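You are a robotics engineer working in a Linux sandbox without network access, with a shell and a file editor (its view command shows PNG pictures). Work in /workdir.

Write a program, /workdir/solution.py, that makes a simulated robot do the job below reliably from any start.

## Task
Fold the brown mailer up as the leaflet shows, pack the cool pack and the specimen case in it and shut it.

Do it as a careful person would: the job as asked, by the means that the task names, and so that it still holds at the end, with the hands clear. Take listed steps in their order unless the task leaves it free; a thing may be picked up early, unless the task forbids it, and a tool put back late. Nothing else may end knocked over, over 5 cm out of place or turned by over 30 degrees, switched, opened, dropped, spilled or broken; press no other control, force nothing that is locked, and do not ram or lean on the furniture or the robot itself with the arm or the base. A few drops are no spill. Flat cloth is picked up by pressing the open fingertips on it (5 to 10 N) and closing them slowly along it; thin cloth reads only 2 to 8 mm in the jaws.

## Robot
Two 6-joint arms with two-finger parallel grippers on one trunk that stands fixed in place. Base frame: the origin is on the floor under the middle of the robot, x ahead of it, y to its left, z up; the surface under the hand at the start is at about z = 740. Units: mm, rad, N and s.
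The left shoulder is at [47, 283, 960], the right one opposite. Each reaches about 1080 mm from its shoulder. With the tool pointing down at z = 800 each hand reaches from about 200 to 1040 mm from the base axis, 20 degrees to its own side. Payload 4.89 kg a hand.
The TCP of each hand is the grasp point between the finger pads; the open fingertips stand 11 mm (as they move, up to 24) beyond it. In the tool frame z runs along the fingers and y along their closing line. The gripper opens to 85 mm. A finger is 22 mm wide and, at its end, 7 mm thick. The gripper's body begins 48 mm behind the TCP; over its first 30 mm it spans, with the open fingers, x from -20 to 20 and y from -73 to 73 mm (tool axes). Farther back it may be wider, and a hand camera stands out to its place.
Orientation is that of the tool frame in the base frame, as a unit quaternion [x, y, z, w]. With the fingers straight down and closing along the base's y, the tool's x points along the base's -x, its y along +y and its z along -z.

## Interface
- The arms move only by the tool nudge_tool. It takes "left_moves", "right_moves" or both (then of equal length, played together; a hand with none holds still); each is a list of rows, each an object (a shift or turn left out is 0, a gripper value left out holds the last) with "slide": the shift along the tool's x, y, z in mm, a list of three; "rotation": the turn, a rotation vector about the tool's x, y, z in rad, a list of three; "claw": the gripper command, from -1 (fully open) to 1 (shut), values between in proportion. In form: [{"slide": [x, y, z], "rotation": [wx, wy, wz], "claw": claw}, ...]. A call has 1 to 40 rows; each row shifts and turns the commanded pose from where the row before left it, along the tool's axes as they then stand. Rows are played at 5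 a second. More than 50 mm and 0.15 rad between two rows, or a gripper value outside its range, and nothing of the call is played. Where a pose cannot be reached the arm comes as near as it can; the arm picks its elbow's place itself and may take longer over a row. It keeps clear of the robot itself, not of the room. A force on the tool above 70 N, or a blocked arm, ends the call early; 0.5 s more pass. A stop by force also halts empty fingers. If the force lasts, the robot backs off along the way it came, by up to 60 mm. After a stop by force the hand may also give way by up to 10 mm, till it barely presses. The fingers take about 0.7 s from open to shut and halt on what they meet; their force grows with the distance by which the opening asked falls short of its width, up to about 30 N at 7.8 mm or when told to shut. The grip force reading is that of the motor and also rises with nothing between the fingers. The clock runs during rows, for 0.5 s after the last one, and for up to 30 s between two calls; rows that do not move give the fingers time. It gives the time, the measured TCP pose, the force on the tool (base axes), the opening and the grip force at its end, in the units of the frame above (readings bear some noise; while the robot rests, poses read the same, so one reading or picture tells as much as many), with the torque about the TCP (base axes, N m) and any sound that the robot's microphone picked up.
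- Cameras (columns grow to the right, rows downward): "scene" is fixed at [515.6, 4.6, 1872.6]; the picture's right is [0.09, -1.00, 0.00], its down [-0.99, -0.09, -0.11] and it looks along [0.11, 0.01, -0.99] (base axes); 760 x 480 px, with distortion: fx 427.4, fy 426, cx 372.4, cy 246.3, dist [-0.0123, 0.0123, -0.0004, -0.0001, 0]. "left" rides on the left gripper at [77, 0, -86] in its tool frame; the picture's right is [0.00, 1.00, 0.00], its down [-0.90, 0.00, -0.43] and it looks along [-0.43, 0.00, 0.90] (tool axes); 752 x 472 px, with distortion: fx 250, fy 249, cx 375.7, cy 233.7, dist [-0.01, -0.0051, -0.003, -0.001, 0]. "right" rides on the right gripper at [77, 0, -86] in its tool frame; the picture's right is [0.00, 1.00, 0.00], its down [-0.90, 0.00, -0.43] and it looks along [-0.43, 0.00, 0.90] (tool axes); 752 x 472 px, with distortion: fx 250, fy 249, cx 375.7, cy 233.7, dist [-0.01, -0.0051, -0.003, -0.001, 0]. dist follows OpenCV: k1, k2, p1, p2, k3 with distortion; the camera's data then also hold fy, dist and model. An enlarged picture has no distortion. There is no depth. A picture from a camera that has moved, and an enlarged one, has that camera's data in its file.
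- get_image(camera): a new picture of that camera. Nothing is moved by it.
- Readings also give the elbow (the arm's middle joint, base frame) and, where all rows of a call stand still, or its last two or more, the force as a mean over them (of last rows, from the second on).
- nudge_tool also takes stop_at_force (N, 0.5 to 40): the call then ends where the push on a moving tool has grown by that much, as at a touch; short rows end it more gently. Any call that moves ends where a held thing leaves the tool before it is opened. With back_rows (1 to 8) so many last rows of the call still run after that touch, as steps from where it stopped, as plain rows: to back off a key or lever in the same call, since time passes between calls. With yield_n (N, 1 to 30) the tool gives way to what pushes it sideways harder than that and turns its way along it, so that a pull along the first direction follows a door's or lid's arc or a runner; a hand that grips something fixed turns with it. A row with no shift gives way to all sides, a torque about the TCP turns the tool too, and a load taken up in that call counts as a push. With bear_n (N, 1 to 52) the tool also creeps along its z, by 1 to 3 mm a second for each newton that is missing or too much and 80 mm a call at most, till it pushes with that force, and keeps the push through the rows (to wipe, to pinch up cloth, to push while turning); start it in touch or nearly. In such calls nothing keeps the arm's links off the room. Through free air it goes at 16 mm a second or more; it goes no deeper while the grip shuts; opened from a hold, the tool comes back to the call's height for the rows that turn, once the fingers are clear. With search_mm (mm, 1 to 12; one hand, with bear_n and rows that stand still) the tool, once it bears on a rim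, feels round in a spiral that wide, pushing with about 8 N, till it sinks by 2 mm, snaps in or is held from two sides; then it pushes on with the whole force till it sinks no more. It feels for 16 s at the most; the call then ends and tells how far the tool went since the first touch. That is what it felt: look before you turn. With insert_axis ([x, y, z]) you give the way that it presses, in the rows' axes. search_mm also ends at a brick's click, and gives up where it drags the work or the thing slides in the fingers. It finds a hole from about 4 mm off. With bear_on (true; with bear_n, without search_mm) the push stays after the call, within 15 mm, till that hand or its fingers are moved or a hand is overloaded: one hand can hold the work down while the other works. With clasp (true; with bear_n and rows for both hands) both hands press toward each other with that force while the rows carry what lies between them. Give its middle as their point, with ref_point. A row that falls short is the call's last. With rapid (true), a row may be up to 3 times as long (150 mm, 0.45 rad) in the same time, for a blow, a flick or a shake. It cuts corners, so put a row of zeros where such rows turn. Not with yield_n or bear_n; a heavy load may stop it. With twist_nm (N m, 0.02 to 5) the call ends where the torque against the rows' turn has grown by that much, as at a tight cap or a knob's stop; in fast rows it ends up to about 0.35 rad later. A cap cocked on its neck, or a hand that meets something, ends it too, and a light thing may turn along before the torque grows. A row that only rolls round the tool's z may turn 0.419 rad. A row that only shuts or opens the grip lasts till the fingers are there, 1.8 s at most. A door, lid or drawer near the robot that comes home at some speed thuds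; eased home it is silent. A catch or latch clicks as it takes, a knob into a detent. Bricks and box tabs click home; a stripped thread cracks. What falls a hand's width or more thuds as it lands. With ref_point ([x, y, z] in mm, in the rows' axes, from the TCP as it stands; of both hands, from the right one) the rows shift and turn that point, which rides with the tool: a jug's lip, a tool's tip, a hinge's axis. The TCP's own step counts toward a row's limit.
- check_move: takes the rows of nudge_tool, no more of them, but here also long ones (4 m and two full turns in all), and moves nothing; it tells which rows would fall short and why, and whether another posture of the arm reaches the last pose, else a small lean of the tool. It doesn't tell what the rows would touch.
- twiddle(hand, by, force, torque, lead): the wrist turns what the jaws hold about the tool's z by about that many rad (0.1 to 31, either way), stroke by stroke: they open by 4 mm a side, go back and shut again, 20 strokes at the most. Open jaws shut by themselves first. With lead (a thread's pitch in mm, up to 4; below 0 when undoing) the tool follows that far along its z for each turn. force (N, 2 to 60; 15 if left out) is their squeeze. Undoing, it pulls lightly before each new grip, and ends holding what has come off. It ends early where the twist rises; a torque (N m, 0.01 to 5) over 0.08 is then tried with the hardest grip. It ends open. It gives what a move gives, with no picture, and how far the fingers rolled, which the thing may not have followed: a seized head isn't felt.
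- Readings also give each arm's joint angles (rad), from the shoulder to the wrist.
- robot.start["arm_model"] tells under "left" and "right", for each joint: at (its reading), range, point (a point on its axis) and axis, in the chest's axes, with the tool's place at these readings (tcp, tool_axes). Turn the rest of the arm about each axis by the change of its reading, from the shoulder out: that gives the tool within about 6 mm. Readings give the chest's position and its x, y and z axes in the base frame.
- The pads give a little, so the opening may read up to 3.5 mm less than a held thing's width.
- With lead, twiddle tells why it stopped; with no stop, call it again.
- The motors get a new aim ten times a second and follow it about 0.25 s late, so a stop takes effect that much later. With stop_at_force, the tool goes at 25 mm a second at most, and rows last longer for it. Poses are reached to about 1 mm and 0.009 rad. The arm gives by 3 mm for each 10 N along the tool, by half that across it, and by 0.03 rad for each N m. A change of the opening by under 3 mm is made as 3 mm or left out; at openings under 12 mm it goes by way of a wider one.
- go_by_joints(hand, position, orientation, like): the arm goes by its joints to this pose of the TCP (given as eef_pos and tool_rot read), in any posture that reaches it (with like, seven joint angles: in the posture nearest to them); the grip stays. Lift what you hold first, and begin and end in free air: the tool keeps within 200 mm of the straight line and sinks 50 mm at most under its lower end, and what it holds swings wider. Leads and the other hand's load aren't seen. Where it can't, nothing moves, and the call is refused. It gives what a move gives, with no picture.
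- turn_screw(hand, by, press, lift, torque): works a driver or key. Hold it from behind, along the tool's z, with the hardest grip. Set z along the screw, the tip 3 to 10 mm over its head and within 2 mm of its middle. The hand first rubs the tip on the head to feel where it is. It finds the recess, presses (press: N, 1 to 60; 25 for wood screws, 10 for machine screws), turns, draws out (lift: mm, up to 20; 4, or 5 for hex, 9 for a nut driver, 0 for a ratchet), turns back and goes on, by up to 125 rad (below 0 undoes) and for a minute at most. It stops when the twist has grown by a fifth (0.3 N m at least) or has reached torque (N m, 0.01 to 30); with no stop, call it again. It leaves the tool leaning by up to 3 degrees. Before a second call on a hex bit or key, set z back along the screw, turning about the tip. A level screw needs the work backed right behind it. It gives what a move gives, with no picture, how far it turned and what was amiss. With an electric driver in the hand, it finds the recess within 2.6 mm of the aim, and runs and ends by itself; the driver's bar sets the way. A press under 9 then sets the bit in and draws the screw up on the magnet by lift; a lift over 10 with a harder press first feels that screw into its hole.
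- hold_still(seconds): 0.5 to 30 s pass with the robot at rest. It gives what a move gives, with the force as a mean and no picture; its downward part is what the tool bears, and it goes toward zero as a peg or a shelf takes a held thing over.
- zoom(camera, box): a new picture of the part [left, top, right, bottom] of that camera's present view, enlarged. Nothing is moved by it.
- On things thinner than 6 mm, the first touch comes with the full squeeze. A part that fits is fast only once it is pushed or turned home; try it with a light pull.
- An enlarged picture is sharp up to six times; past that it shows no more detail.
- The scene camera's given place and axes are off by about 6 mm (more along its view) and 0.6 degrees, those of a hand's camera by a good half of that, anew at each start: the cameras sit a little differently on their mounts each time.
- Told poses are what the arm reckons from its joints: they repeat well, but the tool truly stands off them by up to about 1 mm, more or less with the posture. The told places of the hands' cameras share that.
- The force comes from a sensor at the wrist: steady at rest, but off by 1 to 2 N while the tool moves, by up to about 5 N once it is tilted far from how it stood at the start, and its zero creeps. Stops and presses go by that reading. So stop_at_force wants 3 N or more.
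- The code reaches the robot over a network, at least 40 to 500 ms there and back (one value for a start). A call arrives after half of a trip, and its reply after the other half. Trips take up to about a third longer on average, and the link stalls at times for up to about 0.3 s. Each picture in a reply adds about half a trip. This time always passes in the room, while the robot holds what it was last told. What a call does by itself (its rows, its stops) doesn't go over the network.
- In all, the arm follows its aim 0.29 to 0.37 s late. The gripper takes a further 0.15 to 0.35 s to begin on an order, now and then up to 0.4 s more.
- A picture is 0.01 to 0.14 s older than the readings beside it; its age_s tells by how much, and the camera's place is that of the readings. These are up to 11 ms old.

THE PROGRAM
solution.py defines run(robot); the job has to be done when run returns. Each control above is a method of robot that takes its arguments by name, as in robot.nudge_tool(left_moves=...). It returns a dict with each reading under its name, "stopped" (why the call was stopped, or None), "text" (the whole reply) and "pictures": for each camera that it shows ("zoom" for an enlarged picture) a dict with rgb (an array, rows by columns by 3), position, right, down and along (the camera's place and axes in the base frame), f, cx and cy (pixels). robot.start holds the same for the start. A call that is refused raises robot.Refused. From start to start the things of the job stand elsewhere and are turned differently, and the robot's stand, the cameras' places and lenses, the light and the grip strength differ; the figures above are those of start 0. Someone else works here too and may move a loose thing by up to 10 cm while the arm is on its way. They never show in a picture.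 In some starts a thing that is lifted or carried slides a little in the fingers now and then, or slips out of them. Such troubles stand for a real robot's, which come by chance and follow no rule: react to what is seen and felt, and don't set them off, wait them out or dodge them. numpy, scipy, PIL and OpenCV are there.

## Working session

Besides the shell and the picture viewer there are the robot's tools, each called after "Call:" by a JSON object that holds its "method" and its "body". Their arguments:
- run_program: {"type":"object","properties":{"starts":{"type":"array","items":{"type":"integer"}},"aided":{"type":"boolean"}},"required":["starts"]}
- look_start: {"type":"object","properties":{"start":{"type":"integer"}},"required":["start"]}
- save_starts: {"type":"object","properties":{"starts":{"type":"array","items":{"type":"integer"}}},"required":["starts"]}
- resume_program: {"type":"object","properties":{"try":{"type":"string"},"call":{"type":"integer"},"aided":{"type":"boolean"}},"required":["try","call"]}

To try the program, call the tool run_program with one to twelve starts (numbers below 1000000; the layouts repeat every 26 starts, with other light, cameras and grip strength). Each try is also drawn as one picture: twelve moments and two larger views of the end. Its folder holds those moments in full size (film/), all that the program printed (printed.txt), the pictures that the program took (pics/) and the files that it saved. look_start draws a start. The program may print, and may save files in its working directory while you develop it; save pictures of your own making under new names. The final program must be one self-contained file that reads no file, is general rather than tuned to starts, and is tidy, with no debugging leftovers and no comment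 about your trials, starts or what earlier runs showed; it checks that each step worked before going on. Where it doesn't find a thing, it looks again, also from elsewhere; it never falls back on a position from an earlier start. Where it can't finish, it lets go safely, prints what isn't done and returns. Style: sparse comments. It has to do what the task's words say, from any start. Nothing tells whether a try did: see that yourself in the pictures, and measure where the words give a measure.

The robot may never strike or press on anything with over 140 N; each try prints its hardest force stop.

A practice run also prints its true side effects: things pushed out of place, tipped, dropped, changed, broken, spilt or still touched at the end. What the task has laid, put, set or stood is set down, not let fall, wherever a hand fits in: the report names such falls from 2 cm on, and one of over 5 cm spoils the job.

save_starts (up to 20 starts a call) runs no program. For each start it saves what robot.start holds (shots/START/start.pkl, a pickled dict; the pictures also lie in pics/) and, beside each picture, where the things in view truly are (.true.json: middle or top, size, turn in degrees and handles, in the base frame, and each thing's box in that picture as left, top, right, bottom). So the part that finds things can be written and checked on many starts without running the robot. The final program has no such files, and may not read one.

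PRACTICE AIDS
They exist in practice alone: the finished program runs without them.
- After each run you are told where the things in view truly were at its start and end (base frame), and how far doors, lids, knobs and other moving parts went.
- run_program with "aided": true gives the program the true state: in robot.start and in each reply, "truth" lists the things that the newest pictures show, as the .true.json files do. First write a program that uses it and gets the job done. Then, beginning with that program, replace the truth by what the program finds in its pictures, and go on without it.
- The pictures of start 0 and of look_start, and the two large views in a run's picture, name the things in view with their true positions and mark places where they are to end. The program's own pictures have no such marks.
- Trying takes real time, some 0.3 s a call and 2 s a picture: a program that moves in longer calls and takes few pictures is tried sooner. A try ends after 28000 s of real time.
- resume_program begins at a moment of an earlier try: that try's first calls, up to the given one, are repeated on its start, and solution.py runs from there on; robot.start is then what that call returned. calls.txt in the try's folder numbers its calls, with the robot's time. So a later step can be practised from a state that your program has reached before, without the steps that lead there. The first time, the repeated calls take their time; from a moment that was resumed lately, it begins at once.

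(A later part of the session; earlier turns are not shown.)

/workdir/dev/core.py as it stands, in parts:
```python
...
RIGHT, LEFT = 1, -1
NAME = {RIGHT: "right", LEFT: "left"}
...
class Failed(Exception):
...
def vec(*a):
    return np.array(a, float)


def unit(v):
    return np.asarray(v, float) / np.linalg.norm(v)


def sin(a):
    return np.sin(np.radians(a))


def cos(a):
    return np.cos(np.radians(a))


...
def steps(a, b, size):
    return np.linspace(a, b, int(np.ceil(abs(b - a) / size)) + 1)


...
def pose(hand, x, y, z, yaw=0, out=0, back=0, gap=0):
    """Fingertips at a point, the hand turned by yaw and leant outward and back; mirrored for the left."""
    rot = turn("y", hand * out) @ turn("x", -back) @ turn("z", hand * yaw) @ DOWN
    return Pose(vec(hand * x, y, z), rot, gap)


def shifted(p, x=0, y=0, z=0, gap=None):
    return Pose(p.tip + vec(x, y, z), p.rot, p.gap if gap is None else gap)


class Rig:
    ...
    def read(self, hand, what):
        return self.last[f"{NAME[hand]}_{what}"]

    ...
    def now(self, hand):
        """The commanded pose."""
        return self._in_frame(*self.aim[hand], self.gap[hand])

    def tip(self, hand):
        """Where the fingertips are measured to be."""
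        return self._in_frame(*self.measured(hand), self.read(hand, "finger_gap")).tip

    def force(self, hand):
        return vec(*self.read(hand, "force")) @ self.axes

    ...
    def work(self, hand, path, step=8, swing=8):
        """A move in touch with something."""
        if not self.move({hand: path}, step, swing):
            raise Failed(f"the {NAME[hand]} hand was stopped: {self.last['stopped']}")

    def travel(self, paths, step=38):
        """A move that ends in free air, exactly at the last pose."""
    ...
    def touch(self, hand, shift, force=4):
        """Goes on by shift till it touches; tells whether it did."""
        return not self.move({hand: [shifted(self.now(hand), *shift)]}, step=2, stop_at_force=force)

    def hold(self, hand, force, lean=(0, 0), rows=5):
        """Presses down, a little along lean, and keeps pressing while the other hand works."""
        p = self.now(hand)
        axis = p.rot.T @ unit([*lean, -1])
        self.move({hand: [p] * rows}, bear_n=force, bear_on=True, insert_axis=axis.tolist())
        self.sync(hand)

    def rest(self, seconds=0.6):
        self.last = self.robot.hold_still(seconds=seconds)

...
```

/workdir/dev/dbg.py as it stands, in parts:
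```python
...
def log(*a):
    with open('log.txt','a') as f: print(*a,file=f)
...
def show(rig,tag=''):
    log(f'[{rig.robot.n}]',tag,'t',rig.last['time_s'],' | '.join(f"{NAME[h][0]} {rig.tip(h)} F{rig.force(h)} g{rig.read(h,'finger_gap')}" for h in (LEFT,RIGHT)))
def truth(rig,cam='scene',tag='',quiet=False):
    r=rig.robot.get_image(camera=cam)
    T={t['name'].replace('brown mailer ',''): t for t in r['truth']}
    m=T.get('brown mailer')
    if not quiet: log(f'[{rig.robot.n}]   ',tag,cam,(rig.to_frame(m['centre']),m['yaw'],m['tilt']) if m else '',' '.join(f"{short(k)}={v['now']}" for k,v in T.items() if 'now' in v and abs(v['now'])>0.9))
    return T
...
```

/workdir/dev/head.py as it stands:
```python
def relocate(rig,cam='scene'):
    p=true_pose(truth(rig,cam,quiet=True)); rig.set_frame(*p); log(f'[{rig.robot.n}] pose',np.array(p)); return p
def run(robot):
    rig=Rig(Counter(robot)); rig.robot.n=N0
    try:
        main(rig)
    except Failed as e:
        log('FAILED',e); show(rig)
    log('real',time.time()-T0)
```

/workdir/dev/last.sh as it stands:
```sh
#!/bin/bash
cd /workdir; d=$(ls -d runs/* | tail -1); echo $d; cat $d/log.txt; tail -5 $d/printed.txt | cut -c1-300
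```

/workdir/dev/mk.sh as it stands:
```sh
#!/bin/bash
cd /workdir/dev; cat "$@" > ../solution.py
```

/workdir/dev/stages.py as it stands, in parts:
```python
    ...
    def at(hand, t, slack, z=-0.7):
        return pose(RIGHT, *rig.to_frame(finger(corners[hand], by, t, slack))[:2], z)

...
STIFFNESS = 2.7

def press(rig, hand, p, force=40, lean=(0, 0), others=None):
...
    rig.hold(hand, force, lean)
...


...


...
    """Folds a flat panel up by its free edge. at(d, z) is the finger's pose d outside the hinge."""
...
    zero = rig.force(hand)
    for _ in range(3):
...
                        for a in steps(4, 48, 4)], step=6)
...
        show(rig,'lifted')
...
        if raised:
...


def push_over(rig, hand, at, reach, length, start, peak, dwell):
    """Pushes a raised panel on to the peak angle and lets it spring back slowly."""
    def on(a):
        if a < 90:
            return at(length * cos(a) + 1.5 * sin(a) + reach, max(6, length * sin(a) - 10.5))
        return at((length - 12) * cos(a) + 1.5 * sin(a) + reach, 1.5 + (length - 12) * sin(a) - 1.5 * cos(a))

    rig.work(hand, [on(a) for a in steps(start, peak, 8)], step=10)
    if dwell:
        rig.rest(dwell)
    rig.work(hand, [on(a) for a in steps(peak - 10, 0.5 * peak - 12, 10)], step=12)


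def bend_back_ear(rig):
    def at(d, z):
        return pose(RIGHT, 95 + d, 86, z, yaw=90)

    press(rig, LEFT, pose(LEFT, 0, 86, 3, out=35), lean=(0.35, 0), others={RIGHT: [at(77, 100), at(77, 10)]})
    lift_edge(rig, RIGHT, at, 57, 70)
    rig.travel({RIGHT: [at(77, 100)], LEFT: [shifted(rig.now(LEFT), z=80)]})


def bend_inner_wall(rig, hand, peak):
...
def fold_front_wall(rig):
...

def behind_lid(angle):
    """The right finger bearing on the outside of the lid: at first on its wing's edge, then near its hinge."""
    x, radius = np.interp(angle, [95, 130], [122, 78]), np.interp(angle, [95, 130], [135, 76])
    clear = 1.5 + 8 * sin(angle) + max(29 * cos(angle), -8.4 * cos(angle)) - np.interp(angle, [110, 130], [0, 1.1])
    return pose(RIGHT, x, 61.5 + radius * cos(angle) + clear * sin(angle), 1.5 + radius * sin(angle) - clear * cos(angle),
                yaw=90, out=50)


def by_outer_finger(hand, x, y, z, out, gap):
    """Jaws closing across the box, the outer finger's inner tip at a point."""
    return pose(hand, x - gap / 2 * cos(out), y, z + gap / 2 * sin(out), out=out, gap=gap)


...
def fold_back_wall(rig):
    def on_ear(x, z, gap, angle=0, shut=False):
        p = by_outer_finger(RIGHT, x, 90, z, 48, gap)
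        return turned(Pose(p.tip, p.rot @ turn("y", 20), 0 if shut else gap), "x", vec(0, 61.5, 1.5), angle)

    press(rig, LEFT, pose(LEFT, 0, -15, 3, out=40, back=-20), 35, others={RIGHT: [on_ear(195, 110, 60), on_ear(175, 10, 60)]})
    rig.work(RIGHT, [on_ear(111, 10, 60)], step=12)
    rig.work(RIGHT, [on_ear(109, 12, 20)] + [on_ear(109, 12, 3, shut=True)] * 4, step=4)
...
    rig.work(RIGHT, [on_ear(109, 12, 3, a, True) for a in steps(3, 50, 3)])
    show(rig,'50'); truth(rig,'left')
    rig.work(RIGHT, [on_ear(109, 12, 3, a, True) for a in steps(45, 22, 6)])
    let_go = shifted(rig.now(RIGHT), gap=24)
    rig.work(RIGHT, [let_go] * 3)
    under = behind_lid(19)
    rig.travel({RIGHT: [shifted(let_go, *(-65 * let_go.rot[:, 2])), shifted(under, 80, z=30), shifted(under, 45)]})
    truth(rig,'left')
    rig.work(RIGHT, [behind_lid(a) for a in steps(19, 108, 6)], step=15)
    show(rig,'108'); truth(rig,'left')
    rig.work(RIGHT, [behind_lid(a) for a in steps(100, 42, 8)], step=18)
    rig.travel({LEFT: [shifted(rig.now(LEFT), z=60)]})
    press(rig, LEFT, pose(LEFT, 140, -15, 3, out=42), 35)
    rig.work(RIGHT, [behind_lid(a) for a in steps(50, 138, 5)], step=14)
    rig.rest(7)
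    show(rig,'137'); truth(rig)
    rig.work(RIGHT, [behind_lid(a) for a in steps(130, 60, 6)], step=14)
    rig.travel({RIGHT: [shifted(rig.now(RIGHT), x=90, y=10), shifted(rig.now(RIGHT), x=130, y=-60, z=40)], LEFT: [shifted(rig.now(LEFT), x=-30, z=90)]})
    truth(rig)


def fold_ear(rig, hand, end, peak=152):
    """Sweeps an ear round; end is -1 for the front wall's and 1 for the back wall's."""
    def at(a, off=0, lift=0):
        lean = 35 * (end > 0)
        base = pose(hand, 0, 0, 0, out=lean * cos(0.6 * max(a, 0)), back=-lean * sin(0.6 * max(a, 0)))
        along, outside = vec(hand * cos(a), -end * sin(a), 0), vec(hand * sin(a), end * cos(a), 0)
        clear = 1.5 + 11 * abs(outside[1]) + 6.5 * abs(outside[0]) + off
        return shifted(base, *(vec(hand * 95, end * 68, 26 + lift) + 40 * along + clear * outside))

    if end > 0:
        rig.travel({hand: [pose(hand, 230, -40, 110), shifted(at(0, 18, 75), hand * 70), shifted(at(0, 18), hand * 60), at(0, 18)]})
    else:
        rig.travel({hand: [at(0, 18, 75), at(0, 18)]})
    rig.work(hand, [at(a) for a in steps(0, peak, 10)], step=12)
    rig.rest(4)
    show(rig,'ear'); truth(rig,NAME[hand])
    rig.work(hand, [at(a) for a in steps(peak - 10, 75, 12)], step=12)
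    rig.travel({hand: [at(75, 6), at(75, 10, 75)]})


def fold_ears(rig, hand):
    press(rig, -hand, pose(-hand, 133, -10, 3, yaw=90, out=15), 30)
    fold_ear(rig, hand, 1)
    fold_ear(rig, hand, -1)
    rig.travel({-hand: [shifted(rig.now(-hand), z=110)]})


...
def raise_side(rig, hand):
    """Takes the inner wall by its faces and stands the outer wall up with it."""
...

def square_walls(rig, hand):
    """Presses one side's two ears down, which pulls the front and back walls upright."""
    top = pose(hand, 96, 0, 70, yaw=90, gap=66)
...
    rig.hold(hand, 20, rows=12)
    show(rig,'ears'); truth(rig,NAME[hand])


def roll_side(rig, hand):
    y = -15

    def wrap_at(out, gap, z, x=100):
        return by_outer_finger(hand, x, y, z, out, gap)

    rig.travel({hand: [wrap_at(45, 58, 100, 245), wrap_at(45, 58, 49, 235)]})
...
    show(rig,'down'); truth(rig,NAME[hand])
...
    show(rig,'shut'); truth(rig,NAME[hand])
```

Call:
{"method": "resume_program", "body": {"try": "016_start0", "call": 30, "aided": true}}

```text
start 0: the program ran to its end; ended at 348 s after 152 calls; force stops 0; side effects: specimen box front is still touched; specimen box left front ear is still touched; picture: runs/027_start0/film.png
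truly, at the start (base frame, mm): brown mailer middle [743.0, 31.0, 741.0], turned -96.0 degrees; cool pack middle [784.0, 419.0, 749.0], turned -119.0 degrees; brown mailer inside top [747.0, 31.0, 743.0], turned -96.0 degrees; specimen case middle [597.0, -372.0, 749.0], turned -109.0 degrees; brown mailer right inner wall middle [723.0, -164.0, 741.0], turned to 0.0 degrees (shut 90.0, open 0.0); brown mailer right wall top middle [726.0, -131.0, 741.0], turned to 0.0 degrees (shut 90.0, open 0.0); brown mailer right outer wall middle [730.0, -97.0, 741.0], turned to 0.0 degrees (shut 90.0, open 0.0); brown mailer right front ear middle [640.0, -81.0, 741.0], turned to -0.0 degrees (shut 90.0, open 0.0); brown mailer right back ear middle [820.0, -100.0, 741.0], turned to 0.0 degrees (shut 90.0, open 0.0); brown mailer left front ear middle [665.0, 162.0, 741.0], turned to -0.0 degrees (shut 90.0, open 0.0); brown mailer right lid wing middle [914.0, -97.0, 741.0], turned to 0.0 degrees (shut 90.0, open 0.0); brown mailer left inner wall middle [763.0, 226.0, 741.0], turned to 0.0 degrees (shut 90.0, open 0.0); brown mailer left wall top middle [760.0, 193.0, 741.0], turned to 0.0 degrees (shut 90.0, open 0.0); brown mailer front wall middle [652.0, 40.0, 741.0], turned to 0.0 degrees (shut 90.0, open 0.0); brown mailer left outer wall middle [756.0, 159.0, 741.0], turned to 0.0 degrees (shut 90.0, open 0.0); brown mailer back wall middle [835.0, 21.0, 741.0], turned to -0.0 degrees (shut 90.0, open 0.0)
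truly, at the end (base frame, mm): brown mailer middle [633.0, 4.0, 742.0], turned -89.0 degrees; cool pack middle [784.0, 419.0, 749.0], turned -119.0 degrees; brown mailer inside top [637.0, 4.0, 743.0], turned -89.0 degrees; specimen case middle [597.0, -372.0, 749.0], turned -109.0 degrees; brown mailer left outer wall middle [630.0, 126.0, 761.0], turned to 39.3 degrees (shut 90.0, open 0.0); brown mailer left front ear middle [598.0, 99.0, 770.0], turned to 88.1 degrees (shut 90.0, open 0.0); brown mailer left wall top middle [630.0, 152.0, 782.0], turned to -0.6 degrees (shut 90.0, open 0.0); brown mailer left inner wall middle [629.0, 164.0, 813.0], turned to 32.3 degrees (shut 90.0, open 0.0); brown mailer right wall top middle [636.0, -102.0, 805.0], turned to 32.9 degrees (shut 90.0, open 0.0); brown mailer right inner wall middle [635.0, -74.0, 794.0], turned to 92.6 degrees (shut 90.0, open 0.0); brown mailer left back ear middle [721.0, 128.0, 742.0], turned to 0.2 degrees (shut 90.0, open 0.0); brown mailer right outer wall middle [635.0, -99.0, 772.0], turned to 81.8 degrees (shut 90.0, open 0.0); brown mailer front wall middle [573.0, 2.0, 772.0], turned to 91.8 degrees (shut 90.0, open 0.0); brown mailer back wall middle [725.0, 6.0, 742.0], turned to -0.0 degrees (shut 90.0, open 0.0); brown mailer right back ear middle [727.0, -117.0, 744.0], turned to 4.5 degrees (shut 90.0, open 0.0); brown mailer left lid wing middle [814.0, 117.0, 742.0], turned to 0.2 degrees (shut 90.0, open 0.0)
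truly, parts that move: brown mailer right inner wall turns from 90 (shut) to 0 (open) degrees: 0 at the start, 0 to 137.3 on the way, 92.6 at the end; brown mailer right wall top turns from 90 (shut) to 0 (open) degrees: 0 at the start, -0.9 to 56.3 on the way, 32.9 at the end; brown mailer right outer wall turns from 90 (shut) to 0 (open) degrees: 0 at the start, 0 to 90.6 on the way, 81.8 at the end; brown mailer right front ear turns from 90 (shut) to 0 (open) degrees: -0 at the start, -0 to 151.3 on the way, 89.3 at the end; brown mailer right back ear turns from 90 (shut) to 0 (open) degrees: 0 at the start, 0 to 5.1 on the way, 4.5 at the end; brown mailer left front ear turns from 90 (shut) to 0 (open) degrees: -0 at the start, -0 to 152.6 on the way, 88.1 at the end; brown mailer right lid wing turns from 90 (shut) to 0 (open) degrees: 0 at the start, 0 to 0.1 on the way, 0.1 at the end; brown mailer left inner wall turns from 90 (shut) to 0 (open) degrees: 0 at the start, 0 to 80.4 on the way, 32.3 at the end
```

```bash
/workdir/dev/last.sh
```

```text
runs/027_start0
[31] pose [631.   2. -91.]
[35] push 15.5 t 43.8 l [ 3.6 87.6  4.5] F[-15.7  -7.3  38.4] g0.0 | r [164.5  84.9   1.3] F[15.2 -1.4  0.9] g0.0
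[36] push 21.5 t 44.8 l [ 3.5 87.6  4.5] F[-16.1  -7.   38.4] g0.0 | r [164.5  84.9   1.3] F[21.2 -3.5  2. ] g0.0
[37] lifted t 48.7 l [ 3.7 87.7  4.5] F[-14.7  -7.   38.7] g0.0 | r [140.1  85.8  40.2] F[ 0.1 -0.3 -0.4] g0.0
[43] pose [632.   -1.3 -91.2]
[47] under t 68.1 l [ -3.5 -15.1   7.8] F[-8.9 -4.8 34.1] g0.0 | r [108.4  89.4  14.1] F[ 0.5  0.1 -1.1] g0.0
[48] 50 t 73.0 l [ -3.3 -15.    7.9] F[-8.7 -4.9 34.7] g0.0 | r [107.6  69.7  31.2] F[-0.4  0.5 -1.9] g0.0
[49]     left (array([-4.3, -0.1,  1. ]), -89.0, 0) rbe=4.4
[54]     left (array([-4.3, -0.1,  1. ]), -89.0, 0) rbe=4.4
[55] 108 t 87.9 l [ -3.  -14.7   7.8] F[-8.7 -2.3 33.6] g0.0 | r [105.7  37.6 111.9] F[ 0.5  0.5 -1.7] g0.0
[56]     left (array([-4.3, -0.1,  1. ]), -89.0, 0) rbe=4.4
[63] 137 t 109.8 l [-140.   -15.3    5.9] F[ 1.  -6.9 35.2] g0.0 | r [78.2 13.6 60.6] F[-0.1  0.8 -1.8] g0.0
[64]     scene (array([-3.3, -0.1,  2. ]), -89.0, 0) rbe=4.4
[68]     scene (array([-5.3, -0.1,  2. ]), -89.0, 0) rbe=4.4
[69] pose [632.3   4.  -89.1]
[72] push 18.9 t 126.5 l [110.9   1.5  10.2] F[-16.6  -5.9  36.9] g0.0 | r [237.6  -0.8   0.2] F[19.2 -0.3  1.5] g0.0
[73] lifted t 129.6 l [110.8   1.6  10.2] F[-16.3  -5.   36.4] g0.0 | r [215.5  -0.6  47.6] F[12.  -2.8 10.9] g0.0
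[82] push 6.2 t 148.8 l [-233.8   -0.     0.8] F[-5.2  0.4 -1.1] g0.0 | r [-111.9    0.9    9.4] F[15.3 -6.7 37.1] g0.0
[83] push 24.0 t 150.0 l [-233.7   -0.1    0.8] F[-23.   -1.5   1. ] g0.0 | r [-111.8    1.     9.4] F[15.7 -6.2 36.9] g0.0
[84] lifted t 153.0 l [-211.     0.4   47.2] F[-9.3 -2.6  7.6] g0.0 | r [-111.8    1.     9.4] F[14.9 -5.6 36.5] g0.0
[90] pose [633.7   3.3 -89.1]
[93] push 14.0 t 170.6 l [-20.2  12.6   4.8] F[ 0.7 12.8 39. ] g0.0 | r [  30.1 -133.4    0.1] F[  2.  -13.7   1.9] g0.0
[94] push 18.7 t 171.6 l [-20.2  12.6   4.8] F[ 0.5 13.1 39.4] g0.0 | r [  30.1 -133.4    0.2] F[  2.2 -18.4   3.8] g0.0
[95] lifted t 174.7 l [-20.8  12.2   4.9] F[ 0.1 13.3 38.8] g0.0 | r [  30.6 -112.8   45. ] F[  4.  -15.6  10.7] g0.0
[102] pose [632.    4.  -88.2]
[107] ear t 211.2 l [-133.1  -10.1    5.6] F[-1.1 -6.9 29.3] g0.0 | r [66.4 36.1 26.6] F[-0.3  0.6 -1.4] g0.0
[108]     right (array([0., 0., 2.]), -88.0, 0) lwt=1.2 liw=38.0 rbe=4.5 rwt=1.1 fw=77.9 riw=39.3
[113] ear t 226.3 l [-133.1   -9.9    5.5] F[-1.6 -4.6 30.9] g0.0 | r [ 66.4 -36.5  25.6] F[0.5 0.4 0. ] g0.0
[114]     right (array([0., 1., 2.]), -88.0, 0) rfe=151.0 lwt=1.2 liw=38.0 fw=72.4 rwt=1.1 riw=39.2 rbe=4.5
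[123] ear t 251.2 l [-65.8  36.1  26.3] F[-0.8 -1.1 -0.4] g0.0 | r [133.   -9.8   5.3] F[ 0.6 -6.8 29.2] g0.0
[124]     left (array([0., 1., 2.]), -88.0, 0) rwt=1.1 riw=39.2 rfe=87.3 rbe=4.5 lwt=1.2 fw=72.4 liw=38.0
[129] ear t 266.2 l [-66.  -36.6  25.3] F[-0.1  0.3 -0.2] g0.0 | r [133.   -9.6   5.3] F[ 0.7 -6.7 29.1] g0.0
[130]     left (array([0., 1., 2.]), -88.0, 0) lfe=152.5 rwt=1.1 riw=39.2 rfe=87.3 fw=72.3 rbe=4.5 lwt=1.2 liw=38.0
[135]     scene (array([0., 1., 2.]), -88.0, 0) lfe=88.2 rfe=87.3 liw=38.0 riw=39.2 lwt=1.2 rwt=1.1 fw=72.3 rbe=4.5
[136] pose [633.    4.  -88.2]
[140] pinched t 284.4 l [-177.    -9.5   12. ] F[0.8 5.  0.1] g3.0 | r [5.2 7.3 2.9] F[ 5.5 -9.  35.7] g0.0
[141] 85 t 288.6 l [-99.7  -9.6  84.4] F[-1.7  2.1  0.9] g2.7 | r [5.1 7.3 2.9] F[ 5.1 -9.1 36.1] g0.0
[142]     left (array([0., 0., 1.]), -88.0, 0) liw=23.0 low=84.8 lfe=88.2 fw=72.3 rfe=87.3 rbe=4.5 rwt=1.1 riw=39.2
[147]     left (array([0., 0., 1.]), -88.0, 0) liw=32.3 low=39.4 lfe=88.2 fw=72.3 rfe=87.3 rbe=4.5 rwt=1.1 riw=39.2
[151] pinched t 306.8 l [-5.7  8.2  3.6] F[-3.6 -8.4 36.3] g0.0 | r [177.5 -10.2  11.5] F[-1.7  3.2  1.4] g3.0
[152] 85 t 311.1 l [-5.7  8.3  3.6] F[-2.7 -7.9 36.1] g0.0 | r [100.1 -10.1  84.1] F[ 2.6 -1.3  0.5] g3.0
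[153]     right (array([0., 1., 1.]), -88.0, 0) riw=23.1 row=84.6 rfe=87.6 fw=72.3 lfe=88.2 low=39.4 rbe=4.5 liw=32.3
[158]     right (array([0., 1., 2.]), -88.0, 0) riw=32.9 row=39.5 rfe=87.3 fw=72.3 lfe=88.2 liw=32.3 low=39.4 rbe=4.5
[159] pose [634.    4.  -88.2]
[161] ears t 325.2 l [-95.5   1.3  32.4] F[0.  0.5 4.8] g71.1 | r [164.9 -11.1 127.2] F[-0.3  0.3 -0.1] g30.0
[162]     left (array([0., 0., 1.]), -88.0, 0) low=39.3 lfe=88.6 liw=32.3 riw=32.9 fw=92.2 row=39.2 rfe=88.1 rbe=4.5
[165] 140 t 331.2 l [-95.2   1.2  30.4] F[ 1.4  0.7 20.1] g73.3 | r [119.3 -14.9  70.9] F[ 1.1 -0.2 -1.1] g58.5
[166]     right (array([0., 0., 2.]), -88.0, 0) rwt=4.8 low=39.3 riw=56.9 lfe=88.5 row=70.6 rfe=89.0 liw=32.3 fw=92.2 rbe=4.5
[167] 100 t 332.9 l [-95.2   1.2  30.3] F[ 1.4  0.4 19.8] g73.3 | r [ 79.9 -14.7  70.8] F[ 1.   0.3 -0.8] g58.5
[168]     right (array([0., 0., 2.]), -88.0, 0) rwt=4.8 riw=56.4 low=39.3 lfe=88.5 row=90.0 rfe=89.6 liw=32.3 fw=92.2 rbe=4.5
[169] over t 334.6 l [-95.2   1.1  30.3] F[ 1.3  0.2 19.6] g73.3 | r [ 75.2 -15.   59.2] F[-0.6  1.3  0.7] g55.5
[170]     right (array([0., 0., 2.]), -88.0, 0) riw=80.1 rwt=10.6 low=39.3 lfe=88.5 row=90.3 rfe=89.8 liw=32.3 fw=92.2 rbe=4.5
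[171] down t 337.1 l [-95.4   0.8  30.5] F[ 1.  -1.5 20.2] g73.7 | r [ 82.4 -15.1  30.6] F[-0.3  0.6  1.8] g33.8
[172]     right (array([0., 0., 1.]), -88.0, 0) riw=130.3 rwt=10.9 row=90.4 rfe=90.0 low=39.3 lfe=88.5 liw=32.3 fw=91.6 rbe=4.5
[173] 22 t 339.6 l [-95.4   0.8  30.5] F[ 0.8 -1.4 20. ] g73.7 | r [ 87.9 -15.2  26.2] F[-2.5 -0.2  4.8] g22.8
[174]     right (array([0., 0., 1.]), -88.0, 0) riw=137.3 rwt=19.0 row=90.5 rfe=90.1 low=39.3 lfe=88.5 liw=32.3 fw=91.6 rbe=4.5
[175] shut t 341.6 l [-95.4   0.8  30.5] F[ 0.8 -1.4 20.1] g73.7 | r [ 93.  -15.9  25.5] F[-2.7 -0.7  1.8] g12.9
[176]     right (array([-0., -1.,  1.]), -89.0, 0) riw=129.7 rwt=43.3 row=90.6 rfe=90.3 low=39.3 lfe=88.3 liw=32.3 fw=91.5 rbe=4.5
[177] pushed t 343.6 l [-95.4   0.8  30.7] F[ 1.1 -0.6 19.3] g73.7 | r [ 95.2 -15.8  23.8] F[ 2.  -7.5 25.5] g9.1
[178]     right (array([-0., -1.,  1.]), -89.0, 0) riw=123.0 row=90.5 rwt=56.3 rfe=89.9 low=39.3 lfe=88.3 liw=32.3 fw=91.5 rbe=4.5
[181]     right (array([-0., -1.,  2.]), -89.0, 0) low=39.3 lfe=88.1 liw=32.3 rwt=32.9 riw=92.7 row=81.8 rfe=89.3 fw=91.8 rbe=4.5
[182]     scene (array([-0., -1.,  2.]), -89.0, 0) low=39.3 lfe=88.1 liw=32.3 rwt=32.9 riw=92.6 row=81.8 fw=91.8 rbe=4.5
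real 756.3500945568085
```

```bash
cd /workdir/dev
python3 - <<'E'
s=open('stages.py').read()
a=s.index('def press(rig'); b=s.index('def push_over')
s=s[:a]+'''def press(rig, hand, p, force=40, lean=(0, 0), others=None):
    """Sets a hand down on the card at p and leaves it pressing."""
    p = shifted(p, z=np.abs(p.rot[2, :2]) @ [11, 6.5])
    rig.travel({hand: [shifted(p, z=80), shifted(p, z=3)], **(others or {})})
    rig.hold(hand, force, lean)
    log('drift', rig.tip(hand) - p.tip)


def feel_forward(rig, hand, direction, force, zero):
    """Advances in small steps until the hand pushes with this force; gives the pose of first touch."""
    for _ in range(6):
        push = (zero - rig.force(hand)) @ direction
        if push > 0.8 * force:
            return shifted(rig.now(hand), *(-direction * push / STIFFNESS))
        rig.work(hand, [shifted(rig.now(hand), *(direction * min(6, (force - push) / STIFFNESS)))], step=2)
    raise Failed(f"the {NAME[hand]} hand felt nothing where the card should be")


def lift_edge(rig, hand, at, length, peak, dwell=0):
    """Folds a flat panel up by its free edge. at(d, z) is the finger's pose d outside the hinge."""
    inward, clear = unit(at(0, 0).tip - at(1, 0).tip), length + 23
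    zero = rig.force(hand)
    for _ in range(3):
        rig.work(hand, [at(clear - 3, 0)], step=4)
        feel_forward(rig, hand, vec(0, 0, -1), 4, zero)
        rig.work(hand, [shifted(rig.now(hand), *(13 * inward))], step=3)
        edge = feel_forward(rig, hand, inward, 23, zero)
        show(rig,'preload')
        rig.work(hand, [shifted(edge, *((length - (length - 8) * cos(a)) * inward + vec(0, 0, (length - 3) * sin(a))))
                        for a in steps(4, 48, 4)], step=6)
        raised = (zero - rig.force(hand)) @ inward > 3.5
        show(rig,'lifted')
        rig.work(hand, [at(clear, length * 0.75), at(clear, 8)], step=15)
        if raised:
            return push_over(rig, hand, at, 11, length, 20, peak, dwell)
    raise Failed("a flat panel could not be lifted")


'''+s[b:]
s=s.replace('lift_edge(rig, RIGHT, at, 11, ','lift_edge(rig, RIGHT, at, ').replace('lift_edge(rig, hand, at, 11, ','lift_edge(rig, hand, at, ')
s=s.replace("    show(rig,'under')\n","    show(rig,'under'); truth(rig,'left')\n")
a=s.index('def roll_side')
s=s[:a]+'''def roll_side(rig, hand):
    y = -15

    def wrap_at(out, gap, z, x=100):
        return by_outer_finger(hand, x, y, z, out, gap)

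    rig.travel({hand: [wrap_at(45, 58, 100, 245), wrap_at(45, 58, 49, 235)]})
    rig.work(hand, [wrap_at(45, 58, 49)], step=10)
    rig.work(hand, [wrap_at(20, 54, 48), wrap_at(8, 45, 37), wrap_at(0, 34, 29)], step=4, swing=5)
    show(rig,'down'); truth(rig,NAME[hand])
    shut = pose(hand, 95, y, 24)
    rig.work(hand, [wrap_at(0, 22, 24), wrap_at(0, 12, 24), shut, shut, shut], step=2)
    show(rig,'shut'); truth(rig,NAME[hand])
'''
open('stages.py','w').write(s)
E
cat > t1.py <<'E'
def main(rig):
    p=relocate(rig)
    rig.travel({h:[pose(h,200,0,160)] for h in NAME})
    bend_back_ear(rig)
    p=relocate(rig)
    fold_back_wall(rig)
    T=truth(rig,'left')
    if T['back wall']['now']<60: return
    p=relocate(rig)
    for h in (RIGHT,LEFT):
        bend_inner_wall(rig,h,92)
    p=relocate(rig)
    fold_front_wall(rig)
    p=relocate(rig)
    fold_ears(rig,RIGHT)
    fold_ears(rig,LEFT)
    truth(rig)
    p=relocate(rig)
    raise_side(rig,LEFT)
    raise_side(rig,RIGHT)
    p=relocate(rig)
    square_walls(rig,LEFT)
    roll_side(rig,RIGHT)
    truth(rig)
N0=30
E
sed -i "s/if T\['back wall'\]\['now'\]<60: return/if T.get('back wall',{'now':70})['now']<60: return/" t1.py
./mk.sh core.py dbg.py stages.py head.py t1.py
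```

```text
(no output)
```

Call:
{"method": "resume_program", "body": {"try": "016_start0", "call": 30, "aided": true}}

```text
start 0: the program ran to its end; ended at 159 s after 69 calls; force stops 0; side effects: specimen box right side is still touched; picture: runs/028_start0/film.png
truly, at the start (base frame, mm): brown mailer middle [743.0, 31.0, 741.0], turned -96.0 degrees; cool pack middle [784.0, 419.0, 749.0], turned -119.0 degrees; brown mailer inside top [747.0, 31.0, 743.0], turned -96.0 degrees; specimen case middle [597.0, -372.0, 749.0], turned -109.0 degrees; brown mailer right inner wall middle [723.0, -164.0, 741.0], turned to 0.0 degrees (shut 90.0, open 0.0); brown mailer right wall top middle [726.0, -131.0, 741.0], turned to 0.0 degrees (shut 90.0, open 0.0); brown mailer right outer wall middle [730.0, -97.0, 741.0], turned to 0.0 degrees (shut 90.0, open 0.0); brown mailer right front ear middle [640.0, -81.0, 741.0], turned to -0.0 degrees (shut 90.0, open 0.0); brown mailer right back ear middle [820.0, -100.0, 741.0], turned to 0.0 degrees (shut 90.0, open 0.0); brown mailer left front ear middle [665.0, 162.0, 741.0], turned to -0.0 degrees (shut 90.0, open 0.0); brown mailer right lid wing middle [914.0, -97.0, 741.0], turned to 0.0 degrees (shut 90.0, open 0.0); brown mailer left inner wall middle [763.0, 226.0, 741.0], turned to 0.0 degrees (shut 90.0, open 0.0); brown mailer left wall top middle [760.0, 193.0, 741.0], turned to 0.0 degrees (shut 90.0, open 0.0); brown mailer front wall middle [652.0, 40.0, 741.0], turned to 0.0 degrees (shut 90.0, open 0.0); brown mailer left outer wall middle [756.0, 159.0, 741.0], turned to 0.0 degrees (shut 90.0, open 0.0); brown mailer back wall middle [835.0, 21.0, 741.0], turned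 to -0.0 degrees (shut 90.0, open 0.0)
truly, at the end (base frame, mm): brown mailer middle [637.0, -2.0, 742.0], turned -90.0 degrees; cool pack middle [784.0, 419.0, 749.0], turned -119.0 degrees; brown mailer inside top [641.0, -2.0, 743.0], turned -90.0 degrees; specimen case middle [597.0, -372.0, 749.0], turned -109.0 degrees; brown mailer right outer wall middle [636.0, -131.0, 742.0], turned to 0.1 degrees (shut 90.0, open 0.0); brown mailer right inner wall middle [636.0, -196.0, 750.0], turned to 17.5 degrees (shut 90.0, open 0.0); brown mailer right back ear middle [698.0, -121.0, 773.0], turned to 27.3 degrees (shut 90.0, open 0.0); brown mailer right wall top middle [636.0, -164.0, 742.0], turned to -0.2 degrees (shut 90.0, open 0.0); brown mailer right front ear middle [545.0, -123.0, 742.0], turned to 0.3 degrees (shut 90.0, open 0.0); brown mailer right lid wing middle [700.0, -109.0, 854.0], turned to 29.7 degrees (shut 90.0, open 0.0); brown mailer back wall middle [711.0, -2.0, 769.0], turned to 65.0 degrees (shut 90.0, open 0.0); brown mailer front wall middle [545.0, -1.0, 742.0], turned to 0.0 degrees (shut 90.0, open 0.0); brown mailer lid middle [712.0, -2.0, 856.0], turned to 36.8 degrees (shut 90.0, open 0.0); brown mailer tuck flap middle [694.0, -2.0, 940.0], turned to 0.0 degrees (shut 90.0, open 0.0); brown mailer left outer wall middle [637.0, 127.0, 742.0], turned to -0.0 degrees (shut 90.0, open 0.0); brown mailer left back ear middle [712.0, 120.0, 768.0], turned to -1.4 degrees (shut 90.0, open 0.0)
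truly, parts that move: brown mailer right inner wall turns from 90 (shut) to 0 (open) degrees: 0 at the start, 0 to 40.7 on the way, 17.5 at the end; brown mailer right wall top turns from 90 (shut) to 0 (open) degrees: 0 at the start, -0.3 to 14.5 on the way, -0.2 at the end; brown mailer right outer wall turns from 90 (shut) to 0 (open) degrees: 0 at the start, -13.5 to 5.9 on the way, 0.1 at the end; brown mailer right front ear turns from 90 (shut) to 0 (open) degrees: -0 at the start, -0 to 0.3 on the way, 0.3 at the end; brown mailer right back ear turns from 90 (shut) to 0 (open) degrees: 0 at the start, 0 to 71.3 on the way, 27.3 at the end; brown mailer left front ear turns from 90 (shut) to 0 (open) degrees: -0 at the start, -0 to 2.7 on the way, 1.4 at the end; brown mailer right lid wing turns from 90 (shut) to 0 (open) degrees: 0 at the start, 0 to 54.2 on the way, 29.7 at the end; brown mailer left inner wall turns from 90 (shut) to 0 (open) degrees: 0 at the start, 0 to 0 on the way, 0 at the end
```

```bash
/workdir/dev/last.sh
```

```text
runs/028_start0
[31] pose [631.   2. -91.]
drift [ 1.7  1.3 -2.2]
[40] preload t 48.6 l [ 2.  87.5  4.5] F[-14.8  -8.1  35.8] g0.0 | r [164.5  85.7   0.4] F[23.9 -5.5  7.6] g0.0
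[41] lifted t 51.6 l [ 2.  87.6  4.5] F[-14.7  -7.6  35.7] g0.0 | r [145.5  85.8  43.4] F[14.7 -3.7 13.6] g0.0
[47] pose [632.   -1.  -91.2]
drift [-0.1  0.7 -2.3]
[51] under t 70.5 l [ -0.2 -14.3   7.8] F[-0.7 -4.3 35.9] g0.0 | r [108.2  89.7  14.1] F[ 0.   2.5 -1.6] g3.0
[52]     left (array([0., 0., 1.]), -91.0, 0) rbe=42.1 bw=1.0
[53] 50 t 74.6 l [ -0.2 -14.2   7.8] F[-1.2 -4.2 36.4] g0.0 | r [108.1  70.3  31. ] F[-0.4  5.3 -6.6] g3.0
[54]     left (array([0., 0., 1.]), -91.0, 0) rbe=42.7 bw=49.6
[59]     left (array([0., 0., 1.]), -91.0, 0) bw=18.5 rbe=33.3
[60] 108 t 91.0 l [ -0.2 -14.1   7.8] F[-0.1 -3.2 35.7] g0.0 | r [107.5  38.2 114.1] F[2.6 3.6 1.5] g0.0
[61]     left (array([0., 0., 1.]), -91.0, 0) rlw=22.4 bw=94.0 rbe=33.3 lid=16.2
drift [-0.3 -0.6 -1.3]
[68] 137 t 113.2 l [-142.   -14.8    6. ] F[-3.8 -5.6 33.1] g0.0 | r [86.3 14.4 63.9] F[21.2  1.2  6.2] g0.0
[69]     scene (array([-2.,  1.,  7.]), -91.0, 3) lwt=1.8 low=2.8 rlw=54.1 rbe=29.1 lbe=-3.3 row=-12.3 lfe=2.7 rwt=6.9 lid=64.5 riw=2.5
[73]     scene (array([-3.1,  2.9,  2. ]), -90.0, 0) lwt=1.2 lbe=-1.4 lfe=1.4 rlw=29.7 riw=1.3 rbe=27.3 lid=36.8 rwt=1.3
[74]     left (array([-3.1,  2.9,  2. ]), -90.0, 0) lwt=1.2 lbe=-1.4 lfe=1.4 rlw=29.7 riw=1.3 rbe=27.3 lid=36.8 rwt=1.3
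[75] pose [635.   2. -90.]
drift [2.5 1.7 0. ]
[82] preload t 132.4 l [111.3   2.1  10.1] F[-13.8  -3.3  35.8] g0.0 | r [237.9   0.2  -0. ] F[20.9 -1.2  6.7] g0.0
[83] lifted t 135.4 l [111.3   2.1  10.1] F[-13.4  -2.8  35.7] g0.0 | r [213.4  -0.5  41.5] F[ 2.8  0.6 -0.1] g0.0
[90] preload t 143.4 l [111.5   2.   10.4] F[-14.6  -3.9  37.7] g0.0 | r [236.6  -0.1   0.1] F[21.8 -1.1  6.8] g0.0
[91] lifted t 146.5 l [111.5   2.1  10.5] F[-14.4  -3.9  38.2] g0.0 | r [210.9  -0.8  42. ] F[ 1.9  1.1 -0.4] g0.0
[97] preload t 153.7 l [112.3   2.2  10.5] F[-12.7  -2.4  37.3] g0.0 | r [236.7  -0.1   0.9] F[24.2 -0.8  6.7] g0.0
[98] lifted t 156.7 l [112.3   2.4  10.6] F[-12.2  -2.3  37.4] g0.0 | r [211.6  -0.1  42.5] F[ 1.5 -0.  -0.6] g0.0
FAILED a flat panel could not be lifted
[99]  t 158.5 l [112.6   2.4  10.4] F[-11.2  -2.2  37.7] g0.0 | r [246.   -0.3   9.8] F[0.  0.  0.1] g0.0
real 316.62491369247437
```

```bash
cd /workdir/dev
python3 - <<'E'
s=open('stages.py').read()
old=open('../runs/025_start0/solution.py').read()
def fn(src,name,nxt): return src[src.index('def '+name):src.index('def '+nxt)]
s=s.replace(fn(s,'bend_back_ear','bend_inner_wall'),'''def bend_wing(rig):
    def at(d, z):
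        return pose(RIGHT, 87 + d, 198, z, yaw=90)

    press(rig, LEFT, pose(LEFT, 10, 195, 3, out=35, back=-10), lean=(0.35, 0), others={RIGHT: [at(72, 100), at(72, 10)]})
    lift_edge(rig, RIGHT, at, 52, 70)
    rig.travel({RIGHT: [at(72, 100)], LEFT: [shifted(rig.now(LEFT), z=80)]})


''')
s=s.replace(fn(s,'behind_lid','by_outer_finger'),fn(old,'behind_lid','by_outer_finger'))
s=s.replace(fn(s,'fold_back_wall','fold_ear('),fn(old,'fold_back_wall','fold_ear('))
a=s.index('        rig.work(hand, [shifted(edge, *((length'); b=s.index('    raise Failed("a flat panel could not')
s=s[:a]+'''        arc = [shifted(edge, *((length - (length - 8) * cos(a)) * inward + vec(0, 0, (length - 3) * sin(a))))
               for a in steps(4, 48, 4)]
        rig.work(hand, arc[:5], step=6)
        raised = (zero - rig.force(hand)) @ inward > 4
        show(rig,'lifted')
        rig.work(hand, arc[5:] + [at(clear, length * 0.75), at(clear, 8)], step=12)
        if raised:
            return push_over(rig, hand, at, 11, length, 20, peak, dwell)
'''+s[b:]
s=s.replace(fn(s,'square_walls','roll_side'),'''def square_walls(rig, hand):
    """Presses one side's two ears down, which pulls the front and back walls upright."""
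    top = pose(hand, 96, -4, 69, yaw=90, gap=58)
    rig.travel({hand: [shifted(top, z=70), top]})
    rig.hold(hand, 18, rows=16)
    show(rig,'ears'); truth(rig,NAME[hand])


def flatten_wing(rig):
    def at(y, x=124):
        return pose(RIGHT, x, y, 132, yaw=90, out=50)

    rig.travel({RIGHT: [shifted(at(0), 60, z=50), at(0)]})
    rig.work(RIGHT, [at(88)])
    rig.rest(2)
    show(rig,'flat'); truth(rig,'right')
    rig.work(RIGHT, [at(35)], step=10)
    rig.travel({RIGHT: [shifted(at(20), 70, z=50)]})
    truth(rig,'right')


''')
open('stages.py','w').write(s)
E
cat > t1.py <<'E'
def main(rig):
    p=relocate(rig)
    rig.travel({h:[pose(h,200,0,160)] for h in NAME})
    bend_wing(rig)
    p=relocate(rig)
    fold_back_wall(rig)
    T=truth(rig,'left')
    if T.get('back wall',{'now':70})['now']<60 or T.get('lid',{'now':0})['now']>10: return
    p=relocate(rig)
    for h in (RIGHT,LEFT):
        bend_inner_wall(rig,h,92)
    p=relocate(rig)
    fold_front_wall(rig)
    p=relocate(rig)
    fold_ears(rig,RIGHT)
    fold_ears(rig,LEFT)
    truth(rig)
    p=relocate(rig)
    raise_side(rig,LEFT)
    raise_side(rig,RIGHT)
    p=relocate(rig)
    square_walls(rig,LEFT)
    flatten_wing(rig)
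    roll_side(rig,RIGHT)
    truth(rig)
N0=30
E
./mk.sh core.py dbg.py stages.py head.py t1.py
```

```text
(no output)
```

Call:
{"method": "resume_program", "body": {"try": "016_start0", "call": 30, "aided": true}}

```text
start 0: the program ran to its end; ended at 176 s after 77 calls; force stops 0; side effects: specimen box is still touched; picture: runs/029_start0/film.png
truly, at the start (base frame, mm): brown mailer middle [743.0, 31.0, 741.0], turned -96.0 degrees; cool pack middle [784.0, 419.0, 749.0], turned -119.0 degrees; brown mailer inside top [747.0, 31.0, 743.0], turned -96.0 degrees; specimen case middle [597.0, -372.0, 749.0], turned -109.0 degrees; brown mailer right inner wall middle [723.0, -164.0, 741.0], turned to 0.0 degrees (shut 90.0, open 0.0); brown mailer right wall top middle [726.0, -131.0, 741.0], turned to 0.0 degrees (shut 90.0, open 0.0); brown mailer right outer wall middle [730.0, -97.0, 741.0], turned to 0.0 degrees (shut 90.0, open 0.0); brown mailer right front ear middle [640.0, -81.0, 741.0], turned to -0.0 degrees (shut 90.0, open 0.0); brown mailer right back ear middle [820.0, -100.0, 741.0], turned to 0.0 degrees (shut 90.0, open 0.0); brown mailer left front ear middle [665.0, 162.0, 741.0], turned to -0.0 degrees (shut 90.0, open 0.0); brown mailer right lid wing middle [914.0, -97.0, 741.0], turned to 0.0 degrees (shut 90.0, open 0.0); brown mailer left inner wall middle [763.0, 226.0, 741.0], turned to 0.0 degrees (shut 90.0, open 0.0); brown mailer left wall top middle [760.0, 193.0, 741.0], turned to 0.0 degrees (shut 90.0, open 0.0); brown mailer front wall middle [652.0, 40.0, 741.0], turned to 0.0 degrees (shut 90.0, open 0.0); brown mailer left outer wall middle [756.0, 159.0, 741.0], turned to 0.0 degrees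 (shut 90.0, open 0.0); brown mailer back wall middle [835.0, 21.0, 741.0], turned to -0.0 degrees (shut 90.0, open 0.0)
truly, at the end (base frame, mm): brown mailer middle [629.0, 6.0, 741.0], turned -92.0 degrees; cool pack middle [784.0, 419.0, 749.0], turned -119.0 degrees; brown mailer inside top [633.0, 6.0, 743.0], turned -92.0 degrees; specimen case middle [597.0, -372.0, 749.0], turned -109.0 degrees; brown mailer front wall middle [538.0, 10.0, 742.0], turned to 0.1 degrees (shut 90.0, open 0.0); brown mailer back wall middle [700.0, 4.0, 771.0], turned to 71.9 degrees (shut 90.0, open 0.0); brown mailer left outer wall middle [635.0, 135.0, 741.0], turned to 0.0 degrees (shut 90.0, open 0.0); brown mailer right front ear middle [534.0, -112.0, 742.0], turned to 0.2 degrees (shut 90.0, open 0.0); brown mailer left back ear middle [705.0, 126.0, 769.0], turned to -1.2 degrees (shut 90.0, open 0.0); brown mailer left wall top middle [636.0, 169.0, 742.0], turned to 1.3 degrees (shut 90.0, open 0.0); brown mailer lid middle [727.0, 3.0, 857.0], turned to 1.0 degrees (shut 90.0, open 0.0); brown mailer left front ear middle [544.0, 132.0, 742.0], turned to 1.3 degrees (shut 90.0, open 0.0); brown mailer left lid wing middle [732.0, 112.0, 858.0], turned to 0.1 degrees (shut 90.0, open 0.0); brown mailer left inner wall middle [637.0, 196.0, 761.0], turned to 38.4 degrees (shut 90.0, open 0.0); brown mailer right outer wall middle [624.0, -122.0, 741.0], turned to 0.0 degrees (shut 90.0, open 0.0); brown mailer right back ear middle [695.0, -119.0, 769.0], turned to 0.0 degrees (shut 90.0, open 0.0)
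truly, parts that move: brown mailer right inner wall turns from 90 (shut) to 0 (open) degrees: 0 at the start, 0 to 83.3 on the way, 39.7 at the end; brown mailer right wall top turns from 90 (shut) to 0 (open) degrees: 0 at the start, -0.1 to 13.8 on the way, 1.3 at the end; brown mailer right outer wall turns from 90 (shut) to 0 (open) degrees: 0 at the start, 0 to 1.2 on the way, 0 at the end; brown mailer right front ear turns from 90 (shut) to 0 (open) degrees: -0 at the start, -0 to 0.2 on the way, 0.2 at the end; brown mailer right back ear turns from 90 (shut) to 0 (open) degrees: 0 at the start, 0 to 0.1 on the way, 0 at the end; brown mailer left front ear turns from 90 (shut) to 0 (open) degrees: -0 at the start, -0 to 1.4 on the way, 1.3 at the end; brown mailer right lid wing turns from 90 (shut) to 0 (open) degrees: 0 at the start, 0 to 71.6 on the way, 33.9 at the end; brown mailer left inner wall turns from 90 (shut) to 0 (open) degrees: 0 at the start, 0 to 80.6 on the way, 38.4 at the end
```

```bash
/workdir/dev/last.sh
```

```text
runs/029_start0
[31] pose [631.   2. -91.]
drift [ 1.6  1.3 -2.7]
[40] preload t 48.4 l [ -8.3 196.4   5.6] F[-16.3  -6.8  37. ] g0.0 | r [151.9 198.5   0.3] F[21.9 -2.2  6.7] g0.0
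[41] lifted t 50.0 l [ -8.3 196.4   5.6] F[-16.3  -7.   37.2] g0.0 | r [149.5 198.4  15.7] F[21.7 -1.6  3.6] g0.0
[47] pose [631.3  -1.3 -91.5]
drift [-0.3 -0.  -2.3]
[51] under t 71.7 l [ -0.2 -15.    7.8] F[-0.8 -4.3 35.6] g0.0 | r [ 99.2 195.5  13. ] F[ 0.3 -1.  -1.8] g2.7
drift [-0.4  0.5 -1.3]
[64] 137 t 108.8 l [-140.6  -14.3    6.1] F[ 0.1 -6.5 34.5] g0.0 | r [76.1 14.3 62.6] F[1.2 0.8 0.2] g0.0
[65]     scene (array([-7.2, -4.5,  1. ]), -92.0, 0) rlw=34.0 lbe=-1.2 lfe=1.4 lid=3.3 bw=130.2
[69]     scene (array([-8.2, -4.5,  2. ]), -92.0, 0) rlw=33.9 lbe=-1.2 lfe=1.3 lid=1.2
[70]     left (array([-8.2, -4.5,  2. ]), -92.0, 0) rlw=33.9 lbe=-1.2 lfe=1.3 lid=1.2
[71] pose [627.3   7.  -92.2]
drift [ 2.5  1.1 -0.1]
[78] preload t 126.6 l [111.3   1.8  10.4] F[-13.4  -5.4  35.9] g0.0 | r [238.1   0.4  -0.1] F[25.3 -4.1  5.8] g0.0
[79] lifted t 128.2 l [111.1   1.9  10.4] F[-13.9  -5.6  35.8] g0.0 | r [234.9   0.6  19.7] F[22.3 -2.1  5. ] g0.0
drift [-2.3  1.3 -0.7]
[91] preload t 150.7 l [-233.9    1.4    0.7] F[-19.6  -0.2   5.2] g0.0 | r [-110.7    1.5    9.5] F[15.4 -7.6 36.6] g0.0
[92] lifted t 152.3 l [-230.3    1.4   20.8] F[-21.5  -1.1   4.6] g0.0 | r [-110.7    1.5    9.5] F[15.4 -7.5 36.3] g0.0
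[98] pose [629.   6. -92.]
drift [-0.2 -1.7 -1.6]
FAILED the right hand felt nothing where the card should be
[107]  t 175.5 l [-20.3  13.2   5. ] F[ 1.2  9.1 40.8] g0.0 | r [  30.2 -141.8   -8.9] F[0.2 0.3 0. ] g0.0
real 346.78638458251953
```

```bash
cd /workdir/dev
python3 - <<'E'
s=open('stages.py').read()
a=s.index('def feel_forward'); b=s.index('        show(rig,\'preload\')')
s=s[:a]+'''def feel(rig, hand, direction, force, zero, limit):
    """Advances in small steps until the hand pushes with this force; gives the push reached."""
    while True:
        push = (zero - rig.force(hand)) @ direction
        step = min(6, limit, (force - push) / STIFFNESS)
        if push > 0.75 * force or step < 0.2:
            return push
        limit -= step
        rig.work(hand, [shifted(rig.now(hand), *(direction * step))], step=2)


def lift_edge(rig, hand, at, length, peak, dwell=0):
    """Folds a flat panel up by its free edge. at(d, z) is the finger's pose d outside the hinge."""
    inward, clear = unit(at(0, 0).tip - at(1, 0).tip), length + 23
    zero = rig.force(hand)
    for room in (5, 10, 3):
        rig.work(hand, [at(length + 11 + room, 6), at(length + 11 + room, -0.8)], step=4)
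        feel(rig, hand, vec(0, 0, -1), 4, zero, 2.5)
        rig.work(hand, [shifted(rig.now(hand), *((room + 5) * inward))], step=2.5)
        push = feel(rig, hand, inward, 24, zero, 12)
        edge = shifted(rig.now(hand), *(-inward * push / STIFFNESS))
'''+s[b:]
s=s.replace('''    press(rig, LEFT, pose(LEFT, 140, -15, 3, out=42), 35)
''','''    press(rig, LEFT, pose(LEFT, 140, -15, 3, out=42), 35)
    relocate(rig)
''')
open('stages.py','w').write(s)
E
cat > t1.py <<'E'
def main(rig):
    p=relocate(rig)
    fold_front_wall(rig)
    p=relocate(rig)
    fold_ears(rig,RIGHT)
    fold_ears(rig,LEFT)
    truth(rig)
    p=relocate(rig)
    raise_side(rig,LEFT)
    raise_side(rig,RIGHT)
    p=relocate(rig)
    square_walls(rig,LEFT)
    flatten_wing(rig)
    roll_side(rig,RIGHT)
    truth(rig)
N0=97
E
./mk.sh core.py dbg.py stages.py head.py t1.py
```

```text
(no output)
```

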